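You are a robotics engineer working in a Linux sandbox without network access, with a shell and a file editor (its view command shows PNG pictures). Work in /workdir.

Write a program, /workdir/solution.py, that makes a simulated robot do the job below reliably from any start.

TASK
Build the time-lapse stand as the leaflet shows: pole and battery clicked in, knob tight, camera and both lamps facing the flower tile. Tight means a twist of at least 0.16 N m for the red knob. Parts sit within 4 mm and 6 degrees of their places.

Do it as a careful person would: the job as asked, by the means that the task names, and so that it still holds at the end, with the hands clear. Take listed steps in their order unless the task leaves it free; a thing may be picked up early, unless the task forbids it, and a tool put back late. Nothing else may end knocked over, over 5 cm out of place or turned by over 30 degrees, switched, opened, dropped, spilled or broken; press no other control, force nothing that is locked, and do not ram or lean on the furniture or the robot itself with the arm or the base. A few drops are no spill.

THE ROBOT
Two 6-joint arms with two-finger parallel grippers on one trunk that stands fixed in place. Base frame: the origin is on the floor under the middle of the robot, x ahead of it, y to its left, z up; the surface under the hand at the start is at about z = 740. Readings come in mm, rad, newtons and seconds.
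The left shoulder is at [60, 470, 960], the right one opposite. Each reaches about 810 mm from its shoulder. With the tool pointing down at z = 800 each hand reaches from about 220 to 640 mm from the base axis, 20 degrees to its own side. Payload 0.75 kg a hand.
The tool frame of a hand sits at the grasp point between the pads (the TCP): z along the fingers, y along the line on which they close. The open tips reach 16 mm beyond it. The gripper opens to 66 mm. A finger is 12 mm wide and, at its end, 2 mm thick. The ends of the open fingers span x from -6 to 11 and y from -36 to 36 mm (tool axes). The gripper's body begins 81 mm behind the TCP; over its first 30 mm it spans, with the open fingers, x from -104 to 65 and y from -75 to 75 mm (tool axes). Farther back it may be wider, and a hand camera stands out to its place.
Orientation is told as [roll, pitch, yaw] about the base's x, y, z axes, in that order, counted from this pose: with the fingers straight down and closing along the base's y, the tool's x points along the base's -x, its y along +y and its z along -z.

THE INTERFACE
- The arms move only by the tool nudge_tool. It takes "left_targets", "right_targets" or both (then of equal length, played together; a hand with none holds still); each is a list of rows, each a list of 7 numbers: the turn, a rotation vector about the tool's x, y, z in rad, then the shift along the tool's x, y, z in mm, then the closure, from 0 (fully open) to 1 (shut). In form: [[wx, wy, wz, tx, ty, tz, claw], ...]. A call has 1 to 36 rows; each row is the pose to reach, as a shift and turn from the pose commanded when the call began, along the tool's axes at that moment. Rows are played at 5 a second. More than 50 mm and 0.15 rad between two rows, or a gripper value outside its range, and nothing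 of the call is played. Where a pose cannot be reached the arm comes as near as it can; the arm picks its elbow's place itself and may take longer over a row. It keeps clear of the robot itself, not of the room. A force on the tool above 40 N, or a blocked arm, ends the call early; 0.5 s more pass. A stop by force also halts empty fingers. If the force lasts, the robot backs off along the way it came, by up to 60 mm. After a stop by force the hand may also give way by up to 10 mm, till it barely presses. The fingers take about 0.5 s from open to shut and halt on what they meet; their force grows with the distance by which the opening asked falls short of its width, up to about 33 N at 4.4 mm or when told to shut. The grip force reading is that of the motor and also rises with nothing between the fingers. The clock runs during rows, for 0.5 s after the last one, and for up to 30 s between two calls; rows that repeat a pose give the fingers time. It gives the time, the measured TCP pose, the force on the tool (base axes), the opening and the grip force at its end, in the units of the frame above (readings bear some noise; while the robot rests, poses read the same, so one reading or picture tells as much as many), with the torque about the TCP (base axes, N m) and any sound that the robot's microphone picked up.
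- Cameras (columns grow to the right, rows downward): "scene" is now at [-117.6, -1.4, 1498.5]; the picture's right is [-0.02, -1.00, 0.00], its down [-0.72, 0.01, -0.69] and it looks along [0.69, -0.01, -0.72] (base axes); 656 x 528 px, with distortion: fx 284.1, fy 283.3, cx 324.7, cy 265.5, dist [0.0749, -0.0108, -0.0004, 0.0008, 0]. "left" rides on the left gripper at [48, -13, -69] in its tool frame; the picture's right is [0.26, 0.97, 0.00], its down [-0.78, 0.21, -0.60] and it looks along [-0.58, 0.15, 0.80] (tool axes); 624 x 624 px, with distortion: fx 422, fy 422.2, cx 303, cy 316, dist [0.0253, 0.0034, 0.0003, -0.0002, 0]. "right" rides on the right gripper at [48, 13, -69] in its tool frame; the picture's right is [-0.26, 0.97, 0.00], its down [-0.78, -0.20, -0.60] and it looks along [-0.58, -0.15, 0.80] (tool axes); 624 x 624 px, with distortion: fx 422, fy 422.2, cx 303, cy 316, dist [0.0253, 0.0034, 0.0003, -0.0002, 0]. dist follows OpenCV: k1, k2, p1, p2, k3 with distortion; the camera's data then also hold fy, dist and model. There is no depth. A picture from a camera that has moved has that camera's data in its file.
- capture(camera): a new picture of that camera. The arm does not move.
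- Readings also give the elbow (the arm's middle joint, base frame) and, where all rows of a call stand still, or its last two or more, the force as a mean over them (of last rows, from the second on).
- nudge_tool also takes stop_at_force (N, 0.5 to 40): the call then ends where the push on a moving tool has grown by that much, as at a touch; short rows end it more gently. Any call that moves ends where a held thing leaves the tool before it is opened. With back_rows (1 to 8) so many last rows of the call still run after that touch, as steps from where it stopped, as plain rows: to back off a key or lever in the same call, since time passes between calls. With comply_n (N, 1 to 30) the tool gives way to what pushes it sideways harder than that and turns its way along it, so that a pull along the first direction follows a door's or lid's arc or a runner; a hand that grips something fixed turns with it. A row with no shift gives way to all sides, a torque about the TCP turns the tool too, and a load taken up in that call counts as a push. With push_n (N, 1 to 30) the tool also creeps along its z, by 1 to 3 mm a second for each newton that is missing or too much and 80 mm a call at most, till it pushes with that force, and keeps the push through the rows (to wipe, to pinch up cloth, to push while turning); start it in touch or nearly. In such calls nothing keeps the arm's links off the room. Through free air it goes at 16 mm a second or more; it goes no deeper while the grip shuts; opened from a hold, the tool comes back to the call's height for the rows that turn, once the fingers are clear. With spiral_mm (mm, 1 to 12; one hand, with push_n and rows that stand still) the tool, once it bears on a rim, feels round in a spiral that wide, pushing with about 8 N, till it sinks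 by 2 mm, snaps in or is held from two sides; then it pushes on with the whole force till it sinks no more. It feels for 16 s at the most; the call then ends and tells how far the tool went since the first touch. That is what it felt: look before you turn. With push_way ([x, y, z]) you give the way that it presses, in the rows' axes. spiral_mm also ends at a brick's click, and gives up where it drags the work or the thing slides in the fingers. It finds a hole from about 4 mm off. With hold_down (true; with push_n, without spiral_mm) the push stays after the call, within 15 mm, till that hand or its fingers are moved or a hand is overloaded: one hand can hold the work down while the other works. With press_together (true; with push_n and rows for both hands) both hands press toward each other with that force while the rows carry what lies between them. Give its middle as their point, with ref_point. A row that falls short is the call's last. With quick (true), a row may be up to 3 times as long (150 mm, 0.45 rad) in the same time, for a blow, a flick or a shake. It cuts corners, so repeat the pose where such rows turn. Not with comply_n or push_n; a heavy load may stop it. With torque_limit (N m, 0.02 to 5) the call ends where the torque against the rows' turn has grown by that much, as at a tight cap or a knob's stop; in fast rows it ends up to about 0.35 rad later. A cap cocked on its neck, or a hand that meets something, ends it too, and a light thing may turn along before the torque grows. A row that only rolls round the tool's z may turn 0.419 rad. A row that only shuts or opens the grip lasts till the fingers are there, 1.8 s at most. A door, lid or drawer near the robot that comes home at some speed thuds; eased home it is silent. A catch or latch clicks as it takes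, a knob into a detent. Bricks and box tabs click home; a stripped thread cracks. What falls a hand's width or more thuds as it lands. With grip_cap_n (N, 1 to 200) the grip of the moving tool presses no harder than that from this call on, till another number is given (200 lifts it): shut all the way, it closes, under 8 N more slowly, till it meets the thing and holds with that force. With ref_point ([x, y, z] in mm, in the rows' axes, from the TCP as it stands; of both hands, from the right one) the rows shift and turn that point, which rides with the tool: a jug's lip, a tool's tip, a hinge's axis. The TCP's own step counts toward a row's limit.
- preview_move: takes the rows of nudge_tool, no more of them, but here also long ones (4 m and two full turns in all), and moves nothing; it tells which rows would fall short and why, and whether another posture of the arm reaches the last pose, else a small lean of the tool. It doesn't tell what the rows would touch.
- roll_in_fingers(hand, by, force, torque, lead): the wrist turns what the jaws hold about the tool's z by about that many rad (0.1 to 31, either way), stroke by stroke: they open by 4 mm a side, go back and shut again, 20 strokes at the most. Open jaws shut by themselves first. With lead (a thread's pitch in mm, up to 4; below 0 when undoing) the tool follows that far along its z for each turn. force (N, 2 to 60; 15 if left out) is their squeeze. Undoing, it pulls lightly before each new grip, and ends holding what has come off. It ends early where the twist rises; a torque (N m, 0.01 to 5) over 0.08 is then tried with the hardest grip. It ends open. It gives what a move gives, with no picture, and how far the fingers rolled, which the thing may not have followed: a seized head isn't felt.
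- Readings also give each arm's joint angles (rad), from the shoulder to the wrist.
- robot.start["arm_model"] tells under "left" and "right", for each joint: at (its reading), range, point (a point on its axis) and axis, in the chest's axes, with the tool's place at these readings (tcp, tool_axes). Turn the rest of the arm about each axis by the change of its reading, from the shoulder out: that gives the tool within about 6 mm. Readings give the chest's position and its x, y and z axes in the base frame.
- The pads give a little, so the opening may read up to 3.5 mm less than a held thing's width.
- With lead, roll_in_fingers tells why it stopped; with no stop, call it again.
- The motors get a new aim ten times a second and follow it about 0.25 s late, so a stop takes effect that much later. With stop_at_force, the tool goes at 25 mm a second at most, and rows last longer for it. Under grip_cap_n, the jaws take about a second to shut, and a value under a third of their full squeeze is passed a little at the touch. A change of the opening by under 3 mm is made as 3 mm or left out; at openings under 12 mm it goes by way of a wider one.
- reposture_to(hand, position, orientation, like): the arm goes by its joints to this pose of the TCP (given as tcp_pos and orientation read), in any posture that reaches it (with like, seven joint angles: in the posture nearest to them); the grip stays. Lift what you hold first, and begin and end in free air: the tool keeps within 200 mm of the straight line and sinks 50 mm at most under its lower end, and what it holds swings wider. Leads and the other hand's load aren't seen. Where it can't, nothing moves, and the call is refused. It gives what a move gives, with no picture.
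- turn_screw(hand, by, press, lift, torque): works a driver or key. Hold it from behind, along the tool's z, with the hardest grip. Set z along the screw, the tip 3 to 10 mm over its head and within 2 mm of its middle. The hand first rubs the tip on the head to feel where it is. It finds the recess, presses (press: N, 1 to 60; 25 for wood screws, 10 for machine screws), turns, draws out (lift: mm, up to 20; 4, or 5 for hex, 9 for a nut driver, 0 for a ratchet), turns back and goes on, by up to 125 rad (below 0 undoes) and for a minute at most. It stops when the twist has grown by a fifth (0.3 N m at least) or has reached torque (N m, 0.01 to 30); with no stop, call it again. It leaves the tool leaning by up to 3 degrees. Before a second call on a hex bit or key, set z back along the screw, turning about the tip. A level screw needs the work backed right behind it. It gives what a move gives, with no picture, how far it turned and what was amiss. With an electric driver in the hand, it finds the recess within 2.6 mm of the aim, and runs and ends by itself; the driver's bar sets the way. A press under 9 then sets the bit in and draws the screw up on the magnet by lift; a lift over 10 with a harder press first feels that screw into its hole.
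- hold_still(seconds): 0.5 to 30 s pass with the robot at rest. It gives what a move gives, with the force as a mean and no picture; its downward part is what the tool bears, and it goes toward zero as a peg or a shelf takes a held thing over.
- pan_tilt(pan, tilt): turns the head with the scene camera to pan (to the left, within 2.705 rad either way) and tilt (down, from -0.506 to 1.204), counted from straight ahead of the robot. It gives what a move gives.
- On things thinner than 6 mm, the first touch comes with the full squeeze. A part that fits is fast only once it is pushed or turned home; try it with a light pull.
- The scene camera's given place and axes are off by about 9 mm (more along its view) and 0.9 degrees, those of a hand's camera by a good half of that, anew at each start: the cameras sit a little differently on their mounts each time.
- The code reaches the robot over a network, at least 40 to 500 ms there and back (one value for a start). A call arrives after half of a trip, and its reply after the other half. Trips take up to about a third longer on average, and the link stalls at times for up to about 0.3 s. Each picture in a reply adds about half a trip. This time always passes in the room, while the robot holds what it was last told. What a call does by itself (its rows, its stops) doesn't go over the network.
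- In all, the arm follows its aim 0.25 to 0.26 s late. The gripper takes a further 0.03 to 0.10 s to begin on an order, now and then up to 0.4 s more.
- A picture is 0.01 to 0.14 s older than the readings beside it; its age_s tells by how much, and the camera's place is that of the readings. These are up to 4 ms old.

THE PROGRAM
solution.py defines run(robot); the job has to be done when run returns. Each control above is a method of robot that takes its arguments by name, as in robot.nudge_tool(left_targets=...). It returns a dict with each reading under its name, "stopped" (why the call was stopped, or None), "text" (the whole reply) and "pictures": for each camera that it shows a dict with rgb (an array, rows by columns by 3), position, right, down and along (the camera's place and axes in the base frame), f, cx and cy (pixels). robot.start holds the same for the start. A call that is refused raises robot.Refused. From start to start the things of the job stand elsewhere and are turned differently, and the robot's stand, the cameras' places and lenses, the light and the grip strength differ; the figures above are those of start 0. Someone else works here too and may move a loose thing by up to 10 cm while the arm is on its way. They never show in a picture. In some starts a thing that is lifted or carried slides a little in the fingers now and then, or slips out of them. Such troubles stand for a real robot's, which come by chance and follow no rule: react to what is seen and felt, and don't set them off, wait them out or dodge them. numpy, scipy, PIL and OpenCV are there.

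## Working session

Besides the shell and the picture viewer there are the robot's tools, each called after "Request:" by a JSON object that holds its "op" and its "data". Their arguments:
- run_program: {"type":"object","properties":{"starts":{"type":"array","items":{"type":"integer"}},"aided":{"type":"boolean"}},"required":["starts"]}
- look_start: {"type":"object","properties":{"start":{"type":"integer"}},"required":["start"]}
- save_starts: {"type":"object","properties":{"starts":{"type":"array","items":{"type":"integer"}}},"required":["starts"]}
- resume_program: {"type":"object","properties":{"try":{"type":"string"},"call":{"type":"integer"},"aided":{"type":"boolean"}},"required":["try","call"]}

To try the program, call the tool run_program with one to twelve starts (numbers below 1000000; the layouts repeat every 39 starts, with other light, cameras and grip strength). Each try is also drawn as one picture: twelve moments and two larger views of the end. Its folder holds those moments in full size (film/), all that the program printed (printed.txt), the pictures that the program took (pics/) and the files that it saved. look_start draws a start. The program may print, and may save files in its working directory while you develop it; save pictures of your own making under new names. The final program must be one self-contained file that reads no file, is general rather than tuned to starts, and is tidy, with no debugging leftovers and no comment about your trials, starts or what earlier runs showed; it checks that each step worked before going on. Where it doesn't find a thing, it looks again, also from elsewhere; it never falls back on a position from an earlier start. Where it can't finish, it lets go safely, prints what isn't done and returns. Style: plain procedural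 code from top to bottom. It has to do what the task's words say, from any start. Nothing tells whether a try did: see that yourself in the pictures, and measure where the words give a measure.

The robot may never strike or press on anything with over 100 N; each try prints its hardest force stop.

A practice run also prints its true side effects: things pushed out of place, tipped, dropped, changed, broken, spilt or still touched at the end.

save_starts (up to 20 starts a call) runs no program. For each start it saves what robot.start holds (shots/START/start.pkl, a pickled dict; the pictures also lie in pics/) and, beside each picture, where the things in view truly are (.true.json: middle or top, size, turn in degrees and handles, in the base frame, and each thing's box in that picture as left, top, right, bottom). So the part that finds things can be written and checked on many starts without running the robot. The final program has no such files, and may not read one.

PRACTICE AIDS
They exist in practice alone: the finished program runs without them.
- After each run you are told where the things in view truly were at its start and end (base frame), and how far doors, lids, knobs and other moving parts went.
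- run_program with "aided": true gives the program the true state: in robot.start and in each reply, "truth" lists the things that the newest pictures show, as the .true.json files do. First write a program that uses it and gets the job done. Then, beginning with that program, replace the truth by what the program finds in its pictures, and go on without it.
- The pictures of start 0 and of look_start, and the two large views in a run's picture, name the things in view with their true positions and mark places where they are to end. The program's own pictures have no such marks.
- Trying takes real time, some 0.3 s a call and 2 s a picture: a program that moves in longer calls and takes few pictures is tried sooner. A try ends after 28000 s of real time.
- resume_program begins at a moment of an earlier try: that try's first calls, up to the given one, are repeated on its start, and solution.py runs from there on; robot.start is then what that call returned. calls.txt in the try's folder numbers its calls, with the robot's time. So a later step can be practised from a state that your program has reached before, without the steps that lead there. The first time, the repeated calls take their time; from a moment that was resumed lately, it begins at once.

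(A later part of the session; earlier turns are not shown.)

```bash
cd /workdir; cat src/40_paths.py; cat src/80_handling.py
```

```text
# ---------------------------------------------------------------- free space

HAND_BODY = np.r_[
    np.c_[grid([-22, 22], np.linspace(-75, 75, 9), [-82, -108]), [4] * 36],
    np.c_[grid([-102, -80, -60, -40], [-23, 0, 23], [-92, -135]), [4] * 24],
    np.c_[grid([-15, 15], [-20, 0, 20], [-78]), [3] * 6],
    [[0, 0, z, 38] for z in (-130, -165, -200)]]
HAND_CAMERA = np.c_[grid([43, 64], [-14, 0, 14], [-61, -84]), [3] * 12]
FINGER_SKIN = np.array([(-0.5 - 22.3 * u + a * (10 + 35 * u), 5.9 * u + b * (1.6 + 22.4 * u), 15.8 - 64.4 * u, 2 * u)
                        for u in (0, 0.08, 0.17, 0.28, 0.42, 0.6, 0.8, 1) for a in (0, 0.5, 1) for b in (0, 1)]
                       + [(x, y, -64, 2) for x in (-26, 27) for y in (6, 33)])


def hand_balls(arm, opening):
    """Balls (x, y, z, radius) that cover the hand, in the tool's frame."""
    finger = FINGER_SKIN + [0, opening / 2, 0, 0]
    return np.r_[finger, finger * [1, -1, 1, 1], HAND_BODY, HAND_CAMERA - [0, 13 * arm.side, 0, 0]]


def limb_points(arm, q, tools):
    """Points along the forearm and the outer half of the upper arm."""
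    elbow, wrist = chain(arm, q)[0], apply(tools, -HAND * Z)
    return np.stack([wrist + u * (elbow - wrist) for u in (0.2, 0.35, 0.5, 0.67, 0.83, 1)]
                    + [elbow + u * (arm.shoulder - elbow) for u in (0.25, 0.5)], -2)


def room_left(P, radii, ignore=(), each=False):
    """For each set of balls, or each ball, the least distance to the table, the room and the known things."""
    x, y, z = np.moveaxis(P, -1, 0)
    free = np.minimum.reduce([z - job.floor, np.maximum(x - 185, z - 845), np.maximum(job.back - x, z - 1030),
                              job.width - np.abs(y - job.centre), 860 - x]) - radii
    radii = np.broadcast_to(radii, free.shape)
    for thing in job.things:
        if thing.pose is None or thing in ignore:
            continue
        near = z - radii < apply(thing.pose, thing.shape.corners)[:, 2].max() + 30
        local = apply(inv(thing.pose), P[near])
        gap = norm(np.maximum(np.abs(local - thing.shape.middle) - thing.shape.half, 0))
        close = gap - radii[near] < 30
        gap[close] = np.maximum(outside(thing.shape, local[close]), np.where(gap[close] > 0, gap[close], -99))
        free[near] = np.minimum(free[near], gap - radii[near])
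    return np.minimum(free if each else free.min(-1), 30)


def clearance(arm, q, opening, ignore=(), load=None):
    """How far the arm, and the points of a load in the tool's frame, keep from everything at each of the joints q."""
    tools, balls = tool_pose(arm, q), hand_balls(arm, opening)
    if load is not None:
        balls = np.r_[balls, np.c_[load, np.zeros(len(load))]]
    hand, limbs = apply(tools, balls[:, :3]), limb_points(arm, q, tools)
    P, radii = np.concatenate([hand, limbs], 1), np.r_[balls[:, 3], [42] * limbs.shape[1]]
    free = room_left(P, radii, ignore)
    plain = balls[:, 3] < 10
    own = norm(hand[:, plain, None] - limbs[:, None, 1:3]).min((1, 2)) - 32
    stand = np.maximum(norm(hand[..., :2] - arm.shoulder[:2]) - 110, hand[..., 2] - 1030).min(1)
    return np.minimum.reduce([free, 2 * own, stand])


def apart(arm, q, other):
    """The distance between this arm at each of the joints q and the other arm where it stands."""
    def balls(a, joints):
        tools = tool_pose(a, joints)
        hand = np.array([[0, 0, -15.0], [0, 45, -80], [0, -45, -80], [-65, 0, -115], [30, 0, -85], [0, 0, -170]])
        return np.concatenate([apply(tools, hand), limb_points(a, joints, tools)], -2)
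    return norm(balls(arm, q)[:, :, None] - balls(other, other.q)).min((1, 2)) - 110


def other_arm(arm):
    return job.arms[arm is job.arms[0]]


def load_points(arm):
    if arm.held is None:
        return None
    return apply(arm.grip, np.r_[some(arm.held.shape.points, 70), some(arm.held.shape.corners, 24)])


def free_at(arm, q):
    """The clearance of the arm as it is, with what it holds, at each of the joints q."""
    return np.minimum(clearance(arm, q, arm.opening, [arm.held], load_points(arm)), apart(arm, q, other_arm(arm)))


def raised(arm, q):
    """Postures above q that can serve as way points."""
    M = tool_pose(arm, q)
    inward = unit((arm.shoulder - M[:3, 3]) * [1, 1, 0])
    moves = [up * Z + back * inward for up, back in ((40, 0), (90, 0), (90, 50), (160, 30), (230, 90))]
    above, margin = solve(arm, shift(moves + [-70 * M[:3, 2]]) @ M)
    return [q] + list(above[margin > -0.02])


def route(arm, goal):
    """A short way through joint readings to the goal that keeps clear of everything."""
    ends = np.array([arm.q, goal])
    end_points, end_room = tool_pose(arm, ends)[:, :3, 3], free_at(arm, ends)
    weights = np.array([450, 450, 350, 130, 180, 110])
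    known = {}

    def spare(a, b):
        key = tuple(np.r_[a, b])
        if key not in known:
            q = np.linspace(a, b, int(norm((b - a) * weights) / 14) + 2)
            from_ends = norm(tool_pose(arm, q)[:, None, :3, 3] - end_points)
            known[key] = (free_at(arm, q) - np.minimum((end_room + 0.25 * from_ends).min(1), 28)).min()
        return known[key]

    high = np.r_[(arm.q[0] + goal[0]) / 2, arm.rest[1:5], goal[5]]
    ways = [[arm.q, a] + via + [b, goal] for a in raised(arm, arm.q) for b in raised(arm, goal)
            for via in ([], [high], [arm.rest])]
    best, most = None, -12
    for way in sorted(ways, key=lambda w: norm(np.diff(w, axis=0) * weights).sum()):
        least = 0
        for a, b in zip(way, way[1:]):
            if least > most:
                least = min(least, spare(a, b))
        if least > most:
            best, most = way, least
        if most > -2:
            break
    if best is None:
        raise Trouble('no free way for the %s arm' % arm.name)
    return [b for a, b in zip(best, best[1:]) if np.abs(b - a).max() > 1e-9] or [goal]


def travel(arm, goal):
    """Takes the arm through free air to these joint readings."""
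    other = other_arm(arm)
    if apart(arm, np.linspace(arm.q, goal, 12), other).min() < 40 and np.abs(other.q - other.rest).max() > 0.1:
        park(other)
    way = route(arm, goal)
    arm.goal, arm.trim = tool_pose(arm, goal), np.zeros(6)
    stopped = play(arm, way, 28 if arm.held else 40, start=arm.q)
    trace('travel', arm.name, ((arm.q - arm.aim) * 1e3).round().tolist(), arm.way.tolist(), (tool_pose(arm) - arm.goal)[:3, 3])
    if stopped:
        arm.goal = tool_pose(arm)
        raise Trouble('the %s arm was stopped on its way: %s' % (arm.name, stopped))


def park(arm):
    if np.abs(arm.q - arm.rest).max() > 0.1:
        arm.goal = tool_pose(arm, arm.rest)
        play(arm, route(arm, arm.rest), 40, start=arm.q)




# ---------------------------------------------------------------- picking up and putting down

def between_pads(grip, grasp):
    """The nearest pose in the tool's frame at which a thing has its faces flat on the pads."""
    return twist(untwist(grip @ grasp) * [0, 1, 0, 1, 0, 1]) @ inv(grasp)


def measure_grip(arm, view):
    """Measures how the held thing sits in the fingers, where it may have slid. Tells whether it was found there."""
    shape, shapes, start = arm.held.shape, blockers(view, job.things), between_pads(arm.grip, arm.grasp)
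    fixed = Record(**{**vars(view), 'pose': arm.mount, 'pivot': arm.mount[:3, 3], 'slack': 1e-9 * np.eye(6)})

    def refine(M):
        return fit(shape, M, [fixed], [0.003, 0.06, 0.003, 2, 0.25, 2], shapes=shapes)

    best = refine(start)
    P, along = sharp_edges(shape, inv(arm.mount) @ start, view, shapes)
    if best.score < 0.8 and len(P):
        steps = np.arange(-15, 15.1, 1.5)
        slips = twist(grid([0], np.arange(-0.42, 0.43, 0.035), [0], steps, [0], steps)) @ start
        match = edge_match(view, P, along, inv(arm.mount) @ slips)
        for result in map(refine, slips[np.argsort(-match)[[0, 3, 12]]]):
            best = result if result.score > best.score + 0.04 else best
    trace('grip', arm.held.name, round(best.score, 2), int(best.amount), untwist(best.pose @ inv(arm.grip)))
    if best.score > 0.5 and best.amount > 15:
        arm.grip = best.pose
        return True
    return False


def close_on(arm, thing, index):
    """Closes the fingers on a thing, after a last look at it. Gives its pose in the tool's frame."""
    grasps = grasps_of(thing)
    G, width = grasps.poses[index], grasps.widths[index]
    travel(arm, solve(arm, thing.pose @ G @ shift(-STAND_OFF * Z))[0])
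    result = remeasure(thing, [snapshot(arm)], (0.04, 2.0))
    if result is None:
        trace('last fit', job.last_fit)
        raise Trouble('the %s is not where it was' % thing.name)
    seen = result.parts[0].pose
    trace('seen', thing.name, round(result.score, 2), int(result.amount), untwist(seen @ inv(thing.pose), middle(thing)))
    place_at(thing, result.pose)
    M = seen @ G
    arm.claw = 1 - gape(width) / OPEN
    settle(arm, M @ shift(-22 * Z), 1.2, 3.0, back=-8 * M[:3, 2])
    miss = settle(arm, M, 1.2, 1.5, back=-8 * M[:3, 2], tries=3)
    grip = inv(tool_pose(arm)) @ seen
    set_opening(arm, 0)
    trace('closed', arm.name, width, arm.opening, miss)
    if not -4.5 < arm.opening - width < 2.5:
        raise Trouble('the fingers did not close on the %s' % thing.name)
    return between_pads(grip, G)


def holding(arm):
    if arm.held is None:
        raise Trouble('a part slipped out of the %s hand' % arm.name)
    return arm.held


def take(arm, thing, index):
    arm.grip = close_on(arm, thing, index)
    arm.held, arm.grasp, thing.seat = thing, grasps_of(thing).poses[index], None
    glide(arm, shift(LIFT * Z) @ arm.goal, step=6.0)
    holding(arm)
    measure_grip(arm, snapshot(arm))


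def let_go(arm):
    """Opens the fingers and draws the hand back."""
    thing, arm.held = arm.held, None
    set_opening(arm, gape(arm.opening + 1))
    glide(arm, arm.goal @ shift(-STAND_OFF * Z), step=8.0)
    set_opening(arm, OPEN)
    return thing


def grasp_index(arm):
    return norm(grasps_of(arm.held).poses - arm.grasp).sum(1).argmin()


def tool_for(arm, M):
    """The tool's pose that brings the held thing to M."""
    return M @ inv(arm.grip)


def put_down(arm, place):
    travel(arm, solve(arm, tool_for(arm, shift(30 * Z) @ place.pose))[0])
    holding(arm)
    measure_grip(arm, snapshot(arm))
    settle(arm, tool_for(arm, shift(7 * Z) @ place.pose), 3.0, 3.0, tries=2)
    push_down(arm, 2, 1.2)
    relax(arm)
    thing = holding(arm)
    trace('put down', thing.name, untwist(thing.pose @ inv(place.pose), middle(thing)))
    let_go(arm)
    thing.pose = shift((middle(thing) - apply(place.pose, thing.shape.middle)) * [1, 1, 0]) @ place.pose


def sight_holder(holder, view):
    """The pose of what is to hold a part, as this view shows it; or None."""
    root = root_of(holder)
    result = remeasure(root, [view])
    if result is not None and result.score > 0.75:
        place_at(root, result.pose)
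    if holder is not root:
        was, fits = holder.pose, []
        for swing in (0, -0.04, 0.04):
            holder.pose = was @ turn(Z, swing)
            fits.append(measure(holder, [view], (0.02, 1.5)))
        holder.pose, result = was, max(filter(None, fits), key=lambda f: f.score, default=None)
    trace('holder', holder.name, result and (round(result.score, 2), int(result.amount), untwist(result.parts[0].pose @ inv(holder.pose), middle(holder))))
    return result.parts[0].pose if result is not None and result.amount > 20 else None


def hover(arm, rim):
    """Brings the held thing to rest just over the pose at which it meets the rim of its place."""
    high, middling, low = tool_for(arm, shift([16 * Z, 9 * Z, 5 * Z]) @ rim)
    for _ in range(6):
        glide(arm, high, middling, learn=0.6)
        glide(arm, low, learn=0.5)
        miss = miss_at(arm, low, arm.grip[:3, 3])
        if norm(miss[3:5]) < 1.2:
            break
    trace('hover', _, miss)


def insert(arm, place):
    """Slides the held thing into its place, and presses it home if it has a catch. It is still held afterwards."""
    holder, raised_by = place.holder, shift(place.depth * Z)
    for attempt in range(6):
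        above = tool_for(arm, shift(25 * Z) @ holder.pose @ raised_by @ place.local)
        if attempt and norm(above[:3, 3] - arm.goal[:3, 3]) < 70:
            glide(arm, shift(20 * Z) @ arm.goal, above, step=8.0)
        else:
            travel(arm, solve(arm, above)[0])
        thing, view = holding(arm), snapshot(arm)
        if not measure_grip(arm, view) and attempt % 2:
            raise Trouble('the %s is not seen in the fingers' % thing.name)
        seen = sight_holder(holder, view)
        if seen is None:
            seen = sight_holder(holder, look(arm, apply(holder.pose, place.local[:3, 3]), 260))
            if seen is None:
                park(arm)
                inspect(root_of(holder))
                continue
            travel(arm, solve(arm, tool_for(arm, shift(25 * Z) @ seen @ raised_by @ place.local))[0])
        rim, caught = seen @ raised_by @ place.local, thing.name in CATCHES
        enough = 3.2 if caught and place.depth < 15 else min(0.8 * place.depth, 8)
        hover(arm, rim)
        if thing.name == 'knob':
            return start_thread(arm, socket_place(Record(pose=seen), place.local, 0))
        job.sounds = ''
        for options in ({}, {'spiral_mm': 3}, {}):
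            push_down(arm, 2, 0.4 if options else 1.5 + place.depth / 16, **options)
            sunk = rim[2, 3] - holding(arm).pose[2, 3]
            trace('sunk', options, round(sunk, 1), untwist(inv(rim) @ thing.pose), arm.force)
            if sunk > enough:
                break
        relax(arm)
        if sunk > enough:
            press(arm, rim[2, 3] - place.depth + 1.5, range(6, 45, 6) if caught else (2, 5, 9))
            trace('pressed', thing.name, clicked(), place.depth - rim[2, 3] + holding(arm).pose[2, 3])
            if clicked() or rim[2, 3] - holding(arm).pose[2, 3] > place.depth - 4:
                return
    raise Trouble('the %s would not go into its place' % thing.name)


def clicked():
    return 'snap' in job.sounds or 'click' in job.sounds


def press(arm, height, forces):
    """Presses straight down with each of the forces in turn, till the held thing clicks or is as low as this."""
    q = arm.q
    for force in forces:
        if arm.held is None or (clicked() if arm.held.name in CATCHES else arm.held.pose[2, 3] < height):
            break
        aim = bent_by(arm, q, -force * Z)
        stopped = play(arm, [aim, aim], 5.0)
        trace('press', force, arm.force, job.reading[arm.name + '_moment'], untwist(tool_pose(arm) @ inv(tool_pose(arm, q)), arm.goal[:3, 3]))
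        if stopped:
            break
    ease(arm)


def sits_in(thing, place, views):
    """Whether one of these views shows the thing in its place. If so, it is noted as built on what holds it."""
    local = place.local
    if thing.name == 'knob':
        local = shift((inv(place.holder.pose) @ thing.pose)[2, 3] * Z) @ turn(Z, heading(inv(place.holder.pose) @ thing.pose))
    for view in views:
        holder = sight_holder(place.holder, view)
        if holder is None:
            continue
        was, thing.pose = thing.pose, holder @ local
        result, thing.pose = measure(thing, [view], (0.04, 2.0)), was
        trace('sits?', thing.name, job.last_fit)
        if result is not None:
            miss = untwist(inv(holder @ local) @ result.parts[0].pose)
            trace('sits', thing.name, round(result.score, 2), int(result.amount), miss)
            if norm(miss[3:5]) < 2.5 and abs(miss[5]) < 3.3 and norm(miss[:3 - (thing.name in ROUND)]) < 0.055:
                thing.seat, thing.pose = place.holder, place.holder.pose @ local
                return True
    return False


def make_move(thing, move):
    """Takes a thing and puts it down or in. Tells whether it is then seen to sit in a socket."""
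    arm, place = move.arm, move.place
    take(arm, thing, move.grasp)
    if place.holder is None:
        put_down(arm, place)
        return False
    insert(arm, place)
    let_go(arm)
    return sits_in(thing, place, [snapshot(arm)])


def drop_off(arm):
    """After a failure: puts down what the hand holds, or opens it, and brings it into free air."""
    start_afresh(arm)
    relax(arm)
    if arm.held is None:
        if free_at(arm, arm.q[None])[0] < 15:
            let_go(arm)
        return
    thing = arm.held
    if free_at(arm, arm.q[None])[0] < 15:
        glide(arm, shift(LIFT * Z) @ arm.goal, step=6.0)
    places = free_places(holding(arm), 600)
    tools = np.array([p.pose for p in places]) @ arm.grasp
    costs = reach_cost(arm, tools)[0] + norm(tools[:, :3, 3] - arm.goal[:3, 3]) / 200 + NEVER * (tools[:, 2, 2] > -0.35)
    index = np.array([grasp_index(arm)])
    best = min(np.argsort(costs)[:25], key=lambda i: costs[i] + places[i].cost + room_cost(arm, thing, places[i].pose, index)[0])
    put_down(arm, places[best])
```

```bash
cd /workdir; cat src/70_planning.py src/72_places.py src/85_walking.py
```

```text
# ---------------------------------------------------------------- choosing grasps

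# Where a thing can be held: the point between the pads, the closing line, the width there,
# how far the finger tips reach past the point, and a cost.
HOLDS = {
    'base': [((0, 65, 39), axis, 36.1, 8, 0) for axis in (X, Y)]
            + [((x, -40, 32), axis, 28.1, 7, 0) for x in (-102, 102) for axis in (X, Y)],
    'battery': [((0, 0, 25), Y, 26, 9, 0), ((0, 0, 18), Y, 26, 9, 0.1), ((0, 0, 18), Z, 36, 9, 0.2),
                ((0, 0, 23), X, 56, 8, 0.7), ((0, 0, 18), X, 56, 8, 0.8), ((0, 0, 28), X, 56, 8, 0.9),
                ((18, 0, 18), Y, 26, 9, 0.6), ((-18, 0, 18), Y, 26, 9, 0.6)],
    'tile': [((0, 0, 12), axis, 56, 5.5, 0.3) for axis in (X, Y)]
            + [(18 * level(a) + 8 * Z, Z, 16, 9, 1) for a in np.arange(4) * np.pi / 2],
    'lamp': [((0, 0, z), axis, 18, 8, cost) for z, cost in ((38, 0.5), (52, 0.2), (66, 0)) for axis in (X, Y)]
            + [(apply(LAMP_HEAD, -3 * Z), X, 44, 8, 0.4), (apply(LAMP_HEAD, 4 * Z), LAMP_HEAD[:3, 1], 13.7, 9, 0.7)],
    'pole': [((0, 0, z), axis, 26, 9, cost) for z, cost in ((55, 0), (70, 0), (90, 0), (127, 0)) for axis in (X, Y)]
            + [((0, 0, 153), axis, 16, 8, 0.4) for axis in (X, Y)],
    'boom': [((0, 0, 13), X, 32, 9, 0), ((0, -32, 10), X, 22, 7, 1.2), ((0, 0, 22), Y, 32, 4.5, 2)],
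    'knob': [((0, 0, 19), level(a + np.pi / 6), 35.3, 8, 0) for a in LOBES[:3]]
            + [((0, 0, 19), level(a), 39, 8, 0.8) for a in LOBES[:3]] + [((0, 0, 12), Z, 24.7, 6, 1.5)],
    'camera': [((0, 0, 28), Y, 40, 8, 0), ((0, 0, 23), Y, 40, 9, 0.1), ((0, 0, 28), X, 56, 8, 0.7),
               ((0, 0, 23), X, 56, 8, 0.8)] + [((x, 0, 23), Z, 26.8, 8, 1) for x in (-20, 20)],
    'weight': [((0, 0, 12), level(a), 38, 8, 0) for a in np.arange(6) * np.pi / 6]
              + [(12 * level(a) + 10 * Z, Z, 20, 6, 1) for a in LOBES],
}
PAD_X, TIP = 4.0, 15.8
STAND_OFF, LIFT = 45.0, 40.0
NEVER = 1e3
GRASPS = {}


def grasps_of(thing):
    """All poses of the tool in a thing's frame at which the hand fits round it, with their widths and costs."""
    if thing.name not in GRASPS:
        rows = []
        for point, axis, width, bite, cost in HOLDS[thing.name]:
            along = unit(np.cross(axis, Z if abs(axis[2]) < 0.9 else X))
            fingers, balls = finger_shape(width + 2), [hand_balls(arm, width + 2) for arm in job.arms]
            for closing in (axis, -axis):
                frame = shift(point)
                frame[:3, :3] = np.array([along, closing, np.cross(along, closing)]).T
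                for G in frame @ turn(Y, np.radians(np.arange(0, 360, 7.5))) @ shift([-PAD_X, 0, bite - TIP]):
                    inside = apply(inv(G), thing.shape.points)
                    if (all((outside(thing.shape, apply(G, b[:, :3])) > b[:, 3]).all() for b in balls)
                            and outside(fingers, inside).min() > 0):
                        rows.append((G, width, cost))
        GRASPS[thing.name] = Record(poses=np.array([r[0] for r in rows]), widths=np.array([r[1] for r in rows]),
                                    costs=np.array([r[2] for r in rows]))
    return GRASPS[thing.name]


def reach_cost(arm, tools):
    """How awkward tool poses are for the arm, and its joints there."""
    q, margin = solve(arm, tools)
    cost = (0.06 / np.maximum(margin, 0.01) + 0.8 * (1 - tools[..., 2, 2] ** 2) + 0.15 * q[..., 3] ** 2
            + 6 * np.maximum(1.4 - q[..., 2], 0) ** 2)
    return np.where(margin > 0.02, cost, NEVER), q


def grasp_room(arm, tools, opening, ignore):
    """The room round the hand at each pose; it counts for less the farther it is from the finger tips."""
    balls = hand_balls(arm, opening)
    scale = 1 + np.maximum(10 - balls[:, 2], 0) / 45
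    room = (room_left(apply(tools, balls[:, :3]), balls[:, 3], ignore, each=True) / scale).min(-1)
    edges = np.concatenate([apply(t.pose, t.shape.points) for t in job.things if t.pose is not None and t not in ignore])
    edges = edges[norm(edges - tools[:, :3, 3].mean(0)) < 120]
    open_ones = np.flatnonzero(room > 0)
    if len(edges) and len(open_ones):
        gaps = outside(finger_shape(opening), apply(inv(tools[open_ones]), edges[:: len(edges) // 400 + 1]))
        room[open_ones] = np.minimum(room[open_ones], gaps.min(-1))
    return room


def room_cost(arm, thing, M, chosen, ignore=()):
    """What it costs, in room and reach on the way in and out, to hold a thing at M with these grasps."""
    grasps = grasps_of(thing)
    tools, widths = M @ grasps.poses[chosen], grasps.widths[chosen]
    back, above = tools @ shift(-STAND_OFF * Z), shift(LIFT * Z) @ tools
    room = np.full(len(tools), 30.0)
    for width in set(widths):
        for poses, opening in ((tools, gape(width)), (tools, width), (tools @ shift(-20 * Z), gape(width)),
                               (back, OPEN), (above, width)):
            i = np.flatnonzero((widths == width) & (room > 0.8))
            if len(i):
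                room[i] = np.minimum(room[i], grasp_room(arm, poses[i], opening, [thing, *ignore]))
    q, margin = solve(arm, np.array([tools, back, above]))
    limbs = room_left(limb_points(arm, q[0], tools), 42.0, [thing])
    good = (room > 0.8) & (limbs > 10) & (margin.min(0) > -0.03) & (np.ptp(q, axis=0).max(-1) < 0.9)
    return np.where(good, 2.5 / (np.maximum(room, 0) + 0.3) + 10 * np.maximum(0.04 - margin.min(0), 0), NEVER)


def gape(width):
    return min(width + 11, OPEN)


def stroke_lobes(arm, M, grasps):
    """For each grasp of the knob at M, by how many lobes one stroke can turn it."""
    cost, q = reach_cost(arm, M @ turn(Z, -np.arange(13) * np.pi / 12)[:, None] @ grasps.poses)
    fine = (cost < 4) & (np.abs(np.diff(q, axis=0, prepend=q[:1])).max(-1) < 0.6) & (grasps.poses[:, 2, 2] < -0.4)
    return np.maximum(np.cumprod(fine, 0).sum(0) - 1, 0) // 4 * (grasps.widths == 35.3)


def plan_moves(thing, goals, stops=(), ignore=()):
    """The cheapest way of bringing a thing to one of the goal places, by way of up to three of the stops.

    Gives its cost and its moves, each an arm, a grasp and a place.
    """
    grasps = grasps_of(thing)
    places = [Record(pose=thing.pose, holder=None, cost=0.0), *goals, *stops]
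    poses, risks = np.array([p.pose for p in places]), np.array([p.cost for p in places])
    count, sockets = len(grasps.poses), np.array([p.holder is not None for p in places])
    costs = np.full((len(places), 2, count), NEVER, np.float32)
    p, g = np.nonzero(poses[:, 2, :3] @ grasps.poses[:, :3, 2].T < -0.35)
    for a, arm in enumerate(job.arms):
        near = norm(poses[p, :3, 3] - arm.shoulder) < 850
        tools = poses[p[near]] @ grasps.poses[g[near]]
        blind = 4 * np.maximum(tools[:, 2, :3] @ arm.mount[:3, 2] + 0.55, 0)
        costs[p[near], a, g[near]] = reach_cost(arm, tools)[0] + blind * sockets[p[near]]
    for i, goal in enumerate(goals, 1):
        for a, arm in enumerate(job.arms):
            if goal.holder is not None and thing.name == 'pole':
                costs[i, a] += 0.015 * grasps.poses[:, 2, 3]
            if goal.holder is not None and thing.name == 'knob':
                costs[i, a] += np.array([NEVER, 3, 0.3, 0])[stroke_lobes(arm, goal.pose, grasps)]
    costs[0] += np.array([penalty(thing, arm, grasps) for arm in job.arms])
    examined = set()
    flat, each = costs.reshape(len(places), -1), np.tile(grasps.costs, 2) + 2
    for _ in range(400):
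        arrive, steps = np.r_[0, [NEVER] * (len(places) - 1)], []
        for _ in range(4 if len(stops) else 1):
            lifted = arrive[:, None] + flat
            source = lifted.argmin(0)
            lowered = lifted.min(0) + each + flat
            arrive = lowered.min(1) + risks
            arrive[0] = NEVER
            steps.append((arrive.copy(), lowered.argmin(1), source))
            arrive[1:1 + len(goals)] = NEVER
        total, last, end = min((s[0][1 + i], k, 1 + i) for k, s in enumerate(steps) for i in range(len(goals)))
        if total >= NEVER:
            break
        moves, doubtful = [], set()
        for _, grasp, source in steps[last::-1]:
            a, g = divmod(grasp[end], count)
            moves.insert(0, Record(arm=job.arms[a], grasp=g, place=places[end]))
            doubtful |= {(end, a), (source[grasp[end]], a)} - examined
            end = source[grasp[end]]
        if not doubtful:
            return total, moves
        for i, a in doubtful:
            chosen = np.flatnonzero(costs[i, a] < NEVER)
            costs[i, a, chosen] += room_cost(job.arms[a], thing, poses[i], chosen, ignore)
        examined |= doubtful
    return NEVER, []


def penalty(thing, arm, grasps):
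    """What is added to grasps like those that have failed on this thing."""
    extra = np.zeros(len(grasps.poses))
    for failed_arm, failed in thing.failures:
        alike = np.abs(grasps.poses[:, :3, 1] @ grasps.poses[failed, :3, 1]) > 0.9
        alike &= norm(grasps.poses[:, :3, 3] - grasps.poses[failed, :3, 3]) < 8
        extra += alike * (0.7 + 0.5 * (failed_arm is arm) * (grasps.poses[:, :3, 0] @ grasps.poses[failed, :3, 0] > 0.9))
    return extra


# ---------------------------------------------------------------- places

HALVES, QUARTERS = turn(Z, np.arange(2) * np.pi), turn(Z, np.arange(4) * np.pi / 2)
# Where each part belongs: what holds it, its poses there, and how deep it slides in.
SEATS = {
    'battery': ('base', shift([78, 65, 20]) @ HALVES, 12),
    'tile': ('base', shift([0, -40, 20]) @ QUARTERS, 4),
    'lamp': ('base', [shift([102 * s, -40, 20]) @ turn(Z, -s * np.pi / 2) for s in (1, -1)], 18),
    'pole': ('base', shift([0, 65, 20]) @ QUARTERS, 26),
    'boom': ('base', [shift([0, 65, 160])], 23.5),
    'knob': ('boom', shift(24 * Z) @ turn(Z, LOBES), 10),
    'camera': ('boom', shift([0, -105, -5.7]) @ HALVES, 7.7),
    'weight': ('boom', shift([0, 52, 9.7]) @ turn(Z, np.arange(12) * np.pi / 6), 28),
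}
CATCHES, ROUND = ('battery', 'pole'), ('knob', 'weight')
# The ways of lying in which a part may be put down in between.
STEADY = {'battery': [EYE, turn(X, np.pi / 2), turn(X, -np.pi / 2)], 'tile': [EYE, turn(X, np.pi / 2)],
          'lamp': RESTS['lamp'][1:], 'pole': list(turn(X, np.pi / 2) @ QUARTERS), 'boom': [EYE],
          'knob': [EYE, turn(X, np.pi), turn(X, np.pi / 2)], 'camera': [EYE, turn(X, np.pi), turn(X, np.pi / 2), turn(X, -np.pi / 2)],
          'weight': [EYE]}


def socket_place(holder, local, depth, cost=0.0):
    return Record(pose=holder.pose @ local, holder=holder, local=local, depth=depth, cost=cost)


def vacant(place, thing):
    return all(t is thing or t.pose is None or norm(t.pose[:3, 3] - place.pose[:3, 3]) > 9 for t in job.things)


def seats_of(thing):
    holder, poses, depth = SEATS[thing.name]
    places = [socket_place(named(holder), local, depth) for local in poses]
    return [p for p in places if thing.name != 'lamp' or vacant(p, thing)]


def seat_at(thing):
    """The place of its own in which a thing seems to be, or None."""
    for place in seats_of(thing):
        miss = untwist(inv(place.pose) @ thing.pose)
        if norm(miss[3:5]) < 6 and abs(miss[5]) < 6 + 8 * (thing.name == 'knob') and norm(miss[:3]) < 0.55:
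            return place
    return None


def floor_plan(solids, edge=True):
    """For each cell over the table, its distance from these solids, each given with its pose, and from the edge."""
    image = np.ones(CELLS, np.uint8)
    image[:, :edge * int((job.edge - CORNER[0]) / CELL)] = 0
    for solid, M in solids:
        cells = (apply(M, solid.rings.reshape(-1, 3)) - CORNER)[:, :2] / CELL
        cv2.fillConvexPoly(image, cv2.convexHull(cells.round().astype(np.int32)), 0)
    return np.broadcast_to(CELL * cv2.distanceTransform(image, cv2.DIST_L2, 3), (len(LEVELS), *CELLS))


def solids_of(things, plates=True):
    return [(solid, t.pose) for t in things if t.pose is not None
            for solid in t.shape.solids[int(not plates and 'board' in t.name):]]


def free_places(thing, count, avoid=()):
    """Places on the table and the boards where a thing can lie clear of the others and of the solids to avoid."""
    gaps = floor_plan(solids_of([t for t in job.things if t is not thing and t.seat is None], False) + list(avoid))
    places, shape = [], thing.shape
    points = np.r_[some(shape.points, 60), some(shape.corners, 16)]
    for _ in range(20 * count):
        spot = job.random.uniform([job.edge + 25, -480, 0], [600, 480, 0]) * [1, job.random.choice([0.4, 1]), 1]
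        spot[1] += job.centre / 2
        spot[2] = surface_height(spot[None])[0]
        way = job.random.integers(len(STEADY[thing.name]))
        M = shift(spot) @ turn(Z, job.random.uniform(0, 2 * np.pi)) @ resting(shape, STEADY[thing.name][way])
        P = apply(M, points)
        gap = look_up(gaps, P).min()
        if gap > 9 and (surface_height(P + 6 * unit((P - spot) * [1, 1, 0])) == spot[2]).all():
            places.append(Record(pose=M, holder=None, cost=20 / gap))
        if len(places) == count:
            break
    return places


def stops_of(thing):
    """Places where a thing may be put down to be taken anew."""
    places = free_places(thing, 240)
    if thing.name == 'lamp':
        base, board = named('base'), named('lamp board')
        sockets = [(base, [102 * s, -40, 20], 18) for s in (1, -1)]
        sockets += [(board, [50, y, 6], 14) for y in (70, -10) if board.pose is not None]
        upright = [socket_place(holder, shift(p) @ R, depth, 2.0) for holder, p, depth in sockets for R in QUARTERS]
        places += [p for p in upright if vacant(p, None)]
    return places


# ---------------------------------------------------------------- drawing the base nearer

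# Points of the base as complex numbers: the sockets by which it can be pulled, the places that the hands have to
# reach, with the distance from a shoulder up to which that is easy, and its outline.
HANDLES = np.array([65j, 102 - 40j, -102 - 40j])
WORK, EASY = np.array([65j, 117j, 78 + 65j, 102 - 40j, -102 - 40j, -40j]), np.array([530, 590, 590, 590, 590, 590])
OUTLINE = np.concatenate([np.linspace(a, b, 9) for a, b in ((125 + 95j, 95j - 125), (95j - 125, -125 - 95j))] * 2)
OUTLINE[18:] *= -1


def spots(centre, angle, points):
    P = centre[..., None] + np.exp(1j * angle)[..., None] * points
    return np.stack([P.real, P.imag, np.full(P.shape, TABLE)], -1)


def shoulder_distance(P):
    return np.minimum(*[norm((P - arm.shoulder)[..., :2]) for arm in job.arms])


def remoteness(centre, angle):
    """How hard the work is to reach with the base here. Turning it far from how it stood counts, too."""
    beyond = np.maximum(shoulder_distance(spots(centre, angle, WORK)) - EASY, 0) / 40
    turned = np.abs(np.angle(np.exp(1j * (angle - job.first_heading))))
    return (beyond ** 1.5).sum(-1) + 60 * np.maximum(turned - 0.3, 0)


def pulls(centre, angle, cost, fixed, loose):
    """Where straight pulls at each handle take the base from each given place, step by step, and what they cost."""
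    ways = np.exp(2j * np.pi * np.arange(36) / 36)
    centre, angle, cost, handle, way = np.broadcast_arrays(*[a[:, None, None] for a in (centre, angle, cost)],
                                                           HANDLES[:, None], ways)
    least = np.minimum(look_up(fixed, spots(centre, angle, OUTLINE)), 9)
    cost = cost + 0.6 + (np.maximum(shoulder_distance(spots(centre, angle, handle[..., None]))[..., 0] - 600, 0) / 60) ** 2
    steps, hits = [], np.zeros((len(loose),) + cost.shape, bool)
    for _ in range(24):
        lever = handle * np.exp(1j * angle)
        angle = angle + 10 * (lever.conj() * way).imag / (np.abs(lever) ** 2 + 80 ** 2)
        centre = centre + lever + 10 * way - handle * np.exp(1j * angle)
        P = spots(centre, angle, OUTLINE)
        cost = cost + 0.01 + NEVER * (look_up(fixed, P) < least - 2).any(-1)
        hits |= np.array([(look_up(gaps, P) < 12).any(-1) for gaps in loose], bool).reshape(hits.shape)
        steps.append((centre, angle, cost + 1.5 * hits.sum(0)))
    return [np.stack(values, -1) for values in zip(*steps)]


def plan_pull(base):
    """The first of up to two pulls that make the work easier to reach: arm, grasp and the base's way; or None."""
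    centre, angle = np.array([complex(*base.pose[:2, 3])]), heading(base.pose)[None]
    fixed = floor_plan(solids_of([t for t in job.things if t.name not in PARTS and t is not base]))
    loose = [floor_plan(solids_of([t]), False) for t in loose_parts()
             if t.seat is None and norm(middle(t) - middle(base)) < 330]
    centres, angles, costs = [a[0] for a in pulls(centre, angle, np.zeros(1), fixed, loose)]
    totals = (costs + remoteness(centres, angles)).ravel()
    tried = np.unique(np.r_[np.argsort(totals)[:30], some(np.flatnonzero(costs.ravel() < NEVER), 150)])
    further = pulls(*[a.ravel()[tried] for a in (centres, angles, costs)], fixed, loose)
    totals[tried] = np.minimum(totals[tried], (further[2] + remoteness(*further[:2])).reshape(len(tried), -1).min(1))
    grasps, barred = grasps_of(base), {}
    for best in np.argsort(totals)[:300]:
        if totals[best] > remoteness(centre, angle)[0] - 0.5:
            break
        h, w, last = np.unravel_index(best, costs.shape)
        way = np.array([on_table(c.real, c.imag, a) for c, a in zip(centres[h, w, :last + 1], angles[h, w])])
        chosen = np.flatnonzero(np.abs(grasps.poses[:, 0, 3] - HANDLES[h].real) < 40)
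        options = []
        for arm in job.arms:
            cost = reach_cost(arm, np.r_[base.pose[None], way][:, None] @ grasps.poses[chosen])[0].max(0)
            if (h, arm.name) not in barred:
                barred[h, arm.name] = room_cost(arm, base, base.pose, chosen) + penalty(base, arm, grasps)[chosen]
            cost += barred[h, arm.name]
            if cost.min() < NEVER:
                cost[cost < NEVER] += room_cost(arm, base, way[-1], chosen[cost < NEVER], riders(base))
            options.append(Record(cost=cost.min(), arm=arm, grasp=chosen[cost.argmin()], way=way))
        pull = min(options, key=lambda option: option.cost)
        if pull.cost < 5:
            trace('pull', base, remoteness(centre, angle)[0], totals[best], h, pull.arm.name, pull.cost, way[-1][:2, 3], np.degrees(heading(way[-1])))
            return pull
    return None


def drag(base, pull):
    """Slides the base along a way by one of its sockets, with as much force as it takes to keep to that way."""
    arm, planned = pull.arm, base.pose
    grip = close_on(arm, base, pull.grasp)
    tools = base.pose @ inv(planned) @ pull.way @ inv(grip)
    tools[:, 2, 3] += arm.goal[2, 3] - tools[0, 2, 3]
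    force = 6 * unit(tools[0, :3, 3] - arm.goal[:3, 3])
    for M, near in [(M, 12) for M in tools[1:-1:2]] + [(tools[-1], 4)]:
        for _ in range(6):
            stopped = play(arm, [bent_by(arm, solve(arm, M)[0], force)], 8.0)
            behind = (M - tool_pose(arm))[:3, 3] * [1, 1, 0]
            trace('drag', force, behind, (M - tool_pose(arm))[2, 3], arm.force, arm.opening)
            force = force + 0.2 * behind
            if stopped or norm(behind) < near or norm(force) > 22:
                break
        if stopped or norm(force) > 22:
            break
    M = tool_pose(arm) @ grip
    place_at(base, on_table(*M[:2, 3], heading(M)))
    ease(arm)
    let_go(arm)


def bring_near(base):
    """Draws the base towards the robot till the hands reach all of it, moving aside what lies in its way."""
    for _ in range(9):
        pull = plan_pull(base)
        if pull is None:
            return
        swept = [(base.shape.solids[0], M) for M in pull.way]
        gaps = floor_plan(swept, False)
        in_way = [t for t in loose_parts() if t.seat is None and look_up(gaps, apply(t.pose, t.shape.points)).min() < 10]
        try:
            if in_way:
                set_aside(min(in_way, key=lambda t: aside(t, swept)[0]), swept)
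            else:
                drag(base, pull)
        except Trouble as trouble:
            trace('TROUBLE', trouble)
            base.failures.append((pull.arm, pull.grasp))
            recover()
        inspect(base)
```

```bash
cd /workdir; cat src/87_screwing.py src/90_steps.py src/95_main.py src/66_tracking.py; cat dev/wrap.py
```

```text
# ---------------------------------------------------------------- screwing the knob down

TIGHT, KNOB_GRIP = 0.3, 18


def stroke(arm, knob, lobes, push, rows=12):
    """Turns the gripped knob clockwise by so many lobes. Gives the angle at which it resisted, or None."""
    M = tool_pose(arm) @ arm.grip
    M = shift(M[:3, 3]) @ turn(Z, heading(M))
    way = tool_for(arm, M @ turn(Z, -np.linspace(0, lobes * np.pi / 3, abs(lobes) * rows + 1)[1:]))
    stopped = play(arm, [bent_by(arm, q, -push * Z) for q in solve(arm, way)[0]], torque_limit=TIGHT)
    turned = heading(inv(tool_pose(arm) @ arm.grip) @ M)
    trace('stroke', lobes, np.degrees(turned), (tool_pose(arm) @ arm.grip - M)[:3, 3], arm.force, job.reading[arm.name + '_moment'], arm.opening)
    knob.pose = M @ turn(Z, -turned)
    ease(arm)
    return abs(turned) if stopped and 'torque' in stopped else None


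def best_stroke(knob):
    """The arm and grasp that turn the knob farthest with the most upright hand, and by how many lobes."""
    grasps, options = grasps_of(knob), []
    for arm in job.arms:
        lobes = stroke_lobes(arm, knob.pose, grasps)
        chosen = np.flatnonzero(lobes)
        costs = 6 / lobes[chosen] + 10 * (1 + grasps.poses[chosen, 2, 2]) + penalty(knob, arm, grasps)[chosen]
        for k in range(4):
            i = np.flatnonzero(lobes[chosen] >= k)
            if len(i):
                room = room_cost(arm, knob, knob.pose @ turn(Z, -k * np.pi / 3), chosen[i])
                costs[i] += room / (lobes[chosen[i]] + 1) + NEVER * (room >= NEVER)
        options += [(cost, arm, g, lobes[g]) for cost, g in zip(costs, chosen) if cost < NEVER]
    if not options:
        raise Trouble('no hand can turn the knob')
    return min(options, key=lambda option: option[0])[1:]


def start_thread(arm, place):
    """Sets the held knob on its stud and gives it a first turn."""
    knob, grasps = arm.held, grasps_of(arm.held)
    lobes = stroke_lobes(arm, place.pose, grasps)[grasp_index(arm)]
    push_down(arm, 2, 2)
    relax(arm)
    trace('knob down', untwist(inv(place.pose) @ holding(arm).pose), arm.force)
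    holding(arm)
    arm.held = None
    stroke(arm, knob, max(lobes, 1), 2.0)


def knob_offset(knob):
    """Where the knob is from its place on the boom."""
    return (inv(named('boom').pose) @ knob.pose)[:3, 3] - SEATS['knob'][1][0][:3, 3]


def screw_down(knob):
    """Turns the knob, stroke by stroke, till it lies on the boom and twice resists at once."""
    resisted = 0
    try:
        for count in range(45):
            arm, grasp, lobes = best_stroke(knob)
            set_opening(arm, OPEN, grip_cap_n=KNOB_GRIP)
            try:
                arm.grip = close_on(arm, knob, grasp)
            except Trouble:
                knob.failures.append((arm, grasp))
                raise
            height = knob_offset(knob)[2]
            trace('turn', count, arm.name, np.degrees(np.pi - tilt(arm.goal)), knob_offset(knob))
            angle = stroke(arm, knob, 1, 0, 24) if resisted else stroke(arm, knob, lobes, 2 * (height > 6))
            if angle is not None and height > 5:
                stroke(arm, knob, -1, 0)
                angle = None
            let_go(arm)
            resisted = 0 if angle is None else resisted + 1 if angle < 0.35 else 1
            if resisted == 2:
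                return
            if norm(knob_offset(knob)[:2]) > 5:
                raise Trouble('the stand has shifted')
        raise Trouble('the knob does not get tight')
    finally:
        for arm in job.arms:
            send(arm, arm.command[None], grip_cap_n=200)


# ---------------------------------------------------------------- the leaflet's steps

ORDER = ['battery', 'tile', 'lamp', 'pole', 'boom', 'knob', 'camera', 'weight']


def loose_parts():
    return [t for t in job.things if t.name in PARTS and t.pose is not None and not t.done]


def aside(thing, avoid):
    """The cost and the moves of putting a thing down somewhere clear of these solids."""
    return plan_moves(thing, free_places(thing, 120, avoid))


def set_aside(thing, avoid):
    inspect(thing)
    moves = aside(thing, avoid)[1]
    if not moves:
        raise Trouble('the %s cannot be moved aside' % thing.name)
    make_move(thing, moves[0])


def next_move(thing, stops):
    """The next thing to move, and how: the thing itself, or a part that is in its way."""
    goals = seats_of(thing)
    cost, moves = plan_moves(thing, goals, stops)
    best = (cost, thing, moves)
    trace('plan', thing, cost, moves)
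    if cost > 7 + 3.5 * len(moves):
        margin = [(prism(rectangle(-65, 65, -65, 65), 0, 1, NONE)[0], shift(p)) for p in (middle(thing), goals[0].pose[:3, 3])]
        for other in loose_parts():
            distance = min(norm(middle(other) - M[:3, 3]) for _, M in margin)
            if other is not thing and distance < 110 + norm(other.shape.half):
                clearing, moves = aside(other, margin)
                cost = clearing + min(plan_moves(thing, goals, stops, [other])[0], 60 + distance / 5)
                trace('  or move', other, cost, moves)
                best = min(best, (cost, other, moves), key=lambda option: option[0])
    if best[0] >= NEVER:
        raise Trouble('no hand can bring the %s to its place' % thing.name)
    return best[1], best[2][0]


def recover():
    for arm in job.arms:
        for _ in range(3):
            try:
                drop_off(arm)
                break
            except Trouble as trouble:
                trace('TROUBLE in recover', trouble)


def check_lights(battery, views):
    for _ in range(4):
        if lights_side(battery, views):
            break
        views.append(look(free_arm(middle(battery)), middle(battery), 200, views, 0.6))
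    trace('lights', _, battery)


def build_in(thing):
    """Brings a part to its place, in as many moves as that takes."""
    for _ in range(16):
        trace('CHECKPOINT')
        moved = move = None
        try:
            if thing.seat is not None and thing.name == 'knob':
                inspect(root_of(thing))
                thing.seat = None
            views = inspect(thing)
            if thing.name == 'battery':
                check_lights(thing, views)
            place = seat_at(thing)
            if place is None or not sits_in(thing, place, views):
                moved, move = next_move(thing, stops_of(thing))
                if moved is not thing:
                    inspect(moved)
                if not make_move(moved, move) or seat_at(thing) is None:
                    continue
            if thing.name == 'knob':
                move = None
                screw_down(thing)
            thing.done = True
            return
        except Trouble as trouble:
            trace('TROUBLE', trouble)
            if move is not None:
                moved.failures.append((move.arm, move.grasp))
            recover()
    raise Trouble('the %s is not in its place' % thing.name)


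def line_up(camera):
    """Swings the boom, within its play on the pole, till the camera is straight over the tile."""
    base, boom = named('base'), named('boom')
    for _ in range(4):
        trace('CHECKPOINT')
        views = look_round(free_arm(middle(camera)), middle(camera), 270, 2, lowest=1.1)
        pairs = [(sight_holder(base, view), remeasure(camera, [view])) for view in views]
        offsets = [(inv(M) @ result.parts[0].pose)[0, 3] for M, result in pairs if M is not None and result is not None]
        trace('line up', np.array(offsets))
        if not offsets:
            continue
        if abs(np.mean(offsets)) < 2:
            return
        straight = base.pose @ SEATS['boom'][1][0]
        place_at(boom, straight @ turn(Z, np.mean(offsets) / 105))
        for move in plan_moves(camera, [Record(pose=camera.pose, holder=None, cost=0.0)])[1]:
            close_on(move.arm, camera, move.grasp)
            glide(move.arm, straight @ inv(boom.pose) @ move.arm.goal, step=2.0)
            ease(move.arm)
            let_go(move.arm)
        camera.pose = seat_at(camera).pose
        place_at(boom, straight)


def assemble():
    """Takes the leaflet's steps in their order."""
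    base = named('base')
    for name in ORDER:
        while waiting := [t for t in job.things if t.name == name and not t.done]:
            if not named('pole').done:
                bring_near(base)
            if len(waiting) > 1 and all(t.pose is not None for t in waiting):
                waiting.sort(key=lambda t: plan_moves(t, seats_of(t), stops_of(t))[0])
            build_in(waiting[0])
            trace('DONE', waiting[0])
            if name == 'pole':
                base.shape, waiting[0].pose, waiting[0].seat = SHAPES['base with pole'], None, None
    try:
        line_up(named('camera'))
    except Trouble as trouble:
        trace('TROUBLE', trouble)
        recover()


def check_stand():
    """Looks at every part once more. One that is not in its place counts as not done."""
    views = []
    for thing in job.things:
        if thing.done and thing.pose is not None:
            place, own = seat_at(thing), []
            while place is None or not sits_in(thing, place, own[-1:] or best_views(thing, thing.pose, views, 2)):
                if place is None or len(own) == 4:
                    trace('NOT SEEN AT THE END', thing)
                    thing.done, thing.seat = False, None
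                    break
                own.append(look(free_arm(middle(thing)), middle(thing), 260, own, 0.7))
            views += own


def run(robot):
    job.robot, job.reading, job.random, job.things = robot, robot.start, np.random.default_rng(0), []
    job.floor, job.back, job.centre, job.width, job.sounds = 925, 610, 0, 590, ''
    job.arms = [make_arm('left', 1), make_arm('right', -1)]
    finish(survey)


def finish(survey):
    robot = job.robot
    try:
        survey()
        for _ in range(2):
            assemble()
            check_stand()
            if all(t.done for t in job.things if t.name in PARTS):
                break
    except (Trouble, robot.Refused) as trouble:
        print('Stopped:', trouble)
        recover()
    for arm in job.arms:
        try:
            park(arm)
        except Trouble as trouble:
            print('Not drawn back:', trouble)
    missing = [t.name for t in job.things if t.name in PARTS and not t.done]
    print('Not done: ' + ', '.join(missing) if missing else 'The stand is built.')
# ---------------------------------------------------------------- keeping track of things

def root_of(thing):
    return thing if thing.seat is None else root_of(thing.seat)


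def riders(thing):
    """All that is built on a thing."""
    return [t for other in job.things if other.seat is thing for t in [other] + riders(other)]


def remeasure(thing, views, spread=(0.06, 3.0)):
    """Like measure, but where the fit is poor it also starts from places round about."""
    was, best = thing.pose, measure(thing, views, spread)
    for angle in LOBES:
        if best is not None and best.score > 0.83:
            break
        thing.pose = shift(7 * level(angle)) @ was
        result = measure(thing, views, spread)
        if result is not None and (best is None or result.score > best.score + 0.02):
            best = result
    thing.pose = was
    return best


def refresh(views, besides):
    """Corrects the poses of the loose things that these views show."""
    for thing in job.things:
        if thing.pose is not None and thing.seat is None and thing not in besides and thing.name != 'leaflet':
            result = measure(thing, views, (0.04, 2.0))
            if result is not None and result.score > 0.75 and result.amount > 0.12 * len(thing.shape.points):
                place_at(thing, result.pose)


def find(thing):
    """Searches for a thing: round its last place, then from ever more places over the table."""
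    built = [(t, inv(thing.pose) @ t.pose) for t in riders(thing)]
    spots = [(x, y) for y in (0, 280, -280) for x in (380, 600)]
    last = thing.last = thing.last if thing.pose is None else middle(thing)
    spots = [last[:2]] + sorted(spots, key=lambda s: norm(s - last[:2]))
    for t in [thing] + [t for t, _ in built]:
        t.pose = None
    views = []
    try:
        for spot in spots:
            target = np.r_[spot, TABLE + 15]
            views = views[-6:] + look_round(free_arm(target), target, 430 if built else 340, 3)
            result = search(thing, views, target, 230)
            if result is None or result.score < 0.5:
                continue
            thing.pose = result.pose
            close = look_round(free_arm(result.centre), result.centre, 400 if built else 230, 2)
            result = best_fit(thing, close + views[-3:], close)
            if result is not None:
                thing.pose = result.pose
                refresh(close, [thing])
                return close
            thing.pose = None
        raise Trouble('the %s is not to be seen' % thing.name)
    finally:
        for t, local in built:
            t.pose = None if thing.pose is None else thing.pose @ local


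def best_fit(thing, views, close):
    """The fit of a thing in close views; where it is poor, the best one that a search near by gives."""
    best = measure(thing, close)
    if (best is None or best.score < 0.82) and not riders(thing):
        was, result = thing.pose, search(thing, views, middle(thing), 70)
        if result is not None:
            thing.pose = result.pose
            result = measure(thing, close)
            thing.pose = was
        if result is not None and (best is None or result.score > best.score + 0.03):
            best = result
    return best


def inspect(thing):
    """Looks closely at a thing and at what lies round it, or searches for it. Gives the views."""
    if thing.pose is not None:
        large = RESTS[thing.name] is FLAT
        views = look_round(free_arm(middle(thing)), middle(thing), 330 if large else 220, 2)
        result = remeasure(thing, views) if large else best_fit(thing, views, views)
        if result is not None:
            place_at(thing, result.pose)
            refresh(views, [thing])
            return views
    return find(thing)
"""development wrapper: call counter, checkpoints, truth diagnostics"""
import sys,pickle,os,time,glob,json; sys.path.insert(0,'/workdir/dev')
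import sol
from sol import *
np.set_printoptions(precision=2,suppress=True,linewidth=180)
NAMES={'stand base':'base','flower tile':'tile','camera boom':'boom','counterweight':'weight','little camera':'camera','little lamp':'lamp','orange battery':'battery','square pole':'pole','red knob':'knob','pole and lamp board':'lamp board','boom and camera board':'boom board','camera stand leaflet':'leaflet'}
LOG=open('log.txt','a')
def log(*a): print('[%d]'%job.robot.n,*a,file=LOG,flush=True)
class Proxy:
    def __init__(s,r,n=0): s.r,s.n,s.start,s.Refused,s.truth=r,n,r.start,r.Refused,None
    def trace(s,*values):
        out=[]; thing=None
        if values[0]=='CHECKPOINT': return checkpoint(str(s.n))
        for v in values:
            if isinstance(v,Record) and hasattr(v,'shape'): thing=v; v=where(v)
            elif isinstance(v,list) and v and isinstance(v[0],Record): v=show(v,thing)
            elif isinstance(v,float): v=round(v,2)
            out.append(fmt(v))
        log(*out)
    def __getattr__(s,k):
        def f(**a):
            out=getattr(s.r,k)(**a); s.n+=1
            if out.get('truth'): s.truth=out['truth']
            if k!='capture':
                extra=[l for l in out['text'].split('\n') if not l.split(':')[0].split(' ')[0].split('_')[0] in('left','right','time','chest','head','stops','') ]
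                if extra or out.get('stopped'): log('   ',k,{x:y for x,y in a.items() if 'targets' not in x and x not in('push_way','position','orientation','like','hand')},'|',' / '.join(extra).replace('the commanded pose is now the measured one','').replace('tool went since the first touch','went')[:300])
            return out
        return f
def checkpoint(tag):
    d={k:v for k,v in vars(job).items() if k not in('robot','reading')}
    pickle.dump((job.robot.n,d),open('ck_%s.pkl'%tag,'wb')); log('checkpoint',tag)
def restore(robot,path):
    n,d=pickle.load(open(path,'rb')); vars(job).update(d)
    for t in job.things: t.shape=SHAPES['base with pole' if t.name=='base' and any(vars(p).get('done') for p in job.things if p.name=='pole') else t.name]; vars(t).setdefault('failures',[]); vars(t).setdefault('done',False); vars(t).setdefault('last',np.array([470.,0,740]))
    for a in job.arms: vars(a).setdefault('trim',np.zeros(6))
    job.sounds=''
    if robot is not None:
        job.robot=Proxy(robot,n)
        if 'left_tcp_pos' in robot.start: note(robot.start)
def begin(robot):
    job.robot, job.reading, job.random, job.things = Proxy(robot), robot.start, np.random.default_rng(0), []
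    job.floor, job.back, job.sounds = 925, 610, ''
    job.centre, job.width = 0, 590
    job.arms = [make_arm('left',1), make_arm('right',-1)]
def go(robot,ck=None):
    import traceback
    try:
        if ck: restore(robot,ck); sol.finish(lambda:None)
        else: sol.run(Proxy(robot))
    except Exception: log('CRASH',traceback.format_exc()); raise
    log('END')
def where(t):
    return '%s %s yaw %.0f tilt %.0f'%(t.name,middle(t).round(),np.degrees(heading(t.pose)),np.degrees(tilt(t.pose))) if t.pose is not None else t.name+' NONE'
def deg(x): return np.r_[np.degrees(x[:3]),x[3:]].round(1)
def state(arm,goal,tag):
    P=tool_pose(arm)@arm.grip
    log(tag,'off',deg(untwist(inv(goal)@P)),'F',arm.force,'w',arm.opening)
def fmt(v):
    if isinstance(v,float): return round(v,2)
    if isinstance(v,tuple): return ' '.join(str(fmt(x)) for x in v)
    if isinstance(v,np.ndarray): return deg(v) if v.shape==(6,) and np.abs(v[:3]).max()<1.6 else v.round(1)
    return v
def show(moves,t):
    g=grasps_of(t); o=[]; M=t.pose
    for m in moves:
        G=g.poses[m.grasp]; a=180-np.degrees(tilt(M@G)); M=m.place.pose; b=180-np.degrees(tilt(M@G))
        o.append('%s w%d z%d %d>%d to %s%s'%(m.arm.name[0],g.widths[m.grasp],G[2,3],a,b,M[:2,3].round(),'S' if m.place.holder else ''))
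    return '; '.join(o)
```

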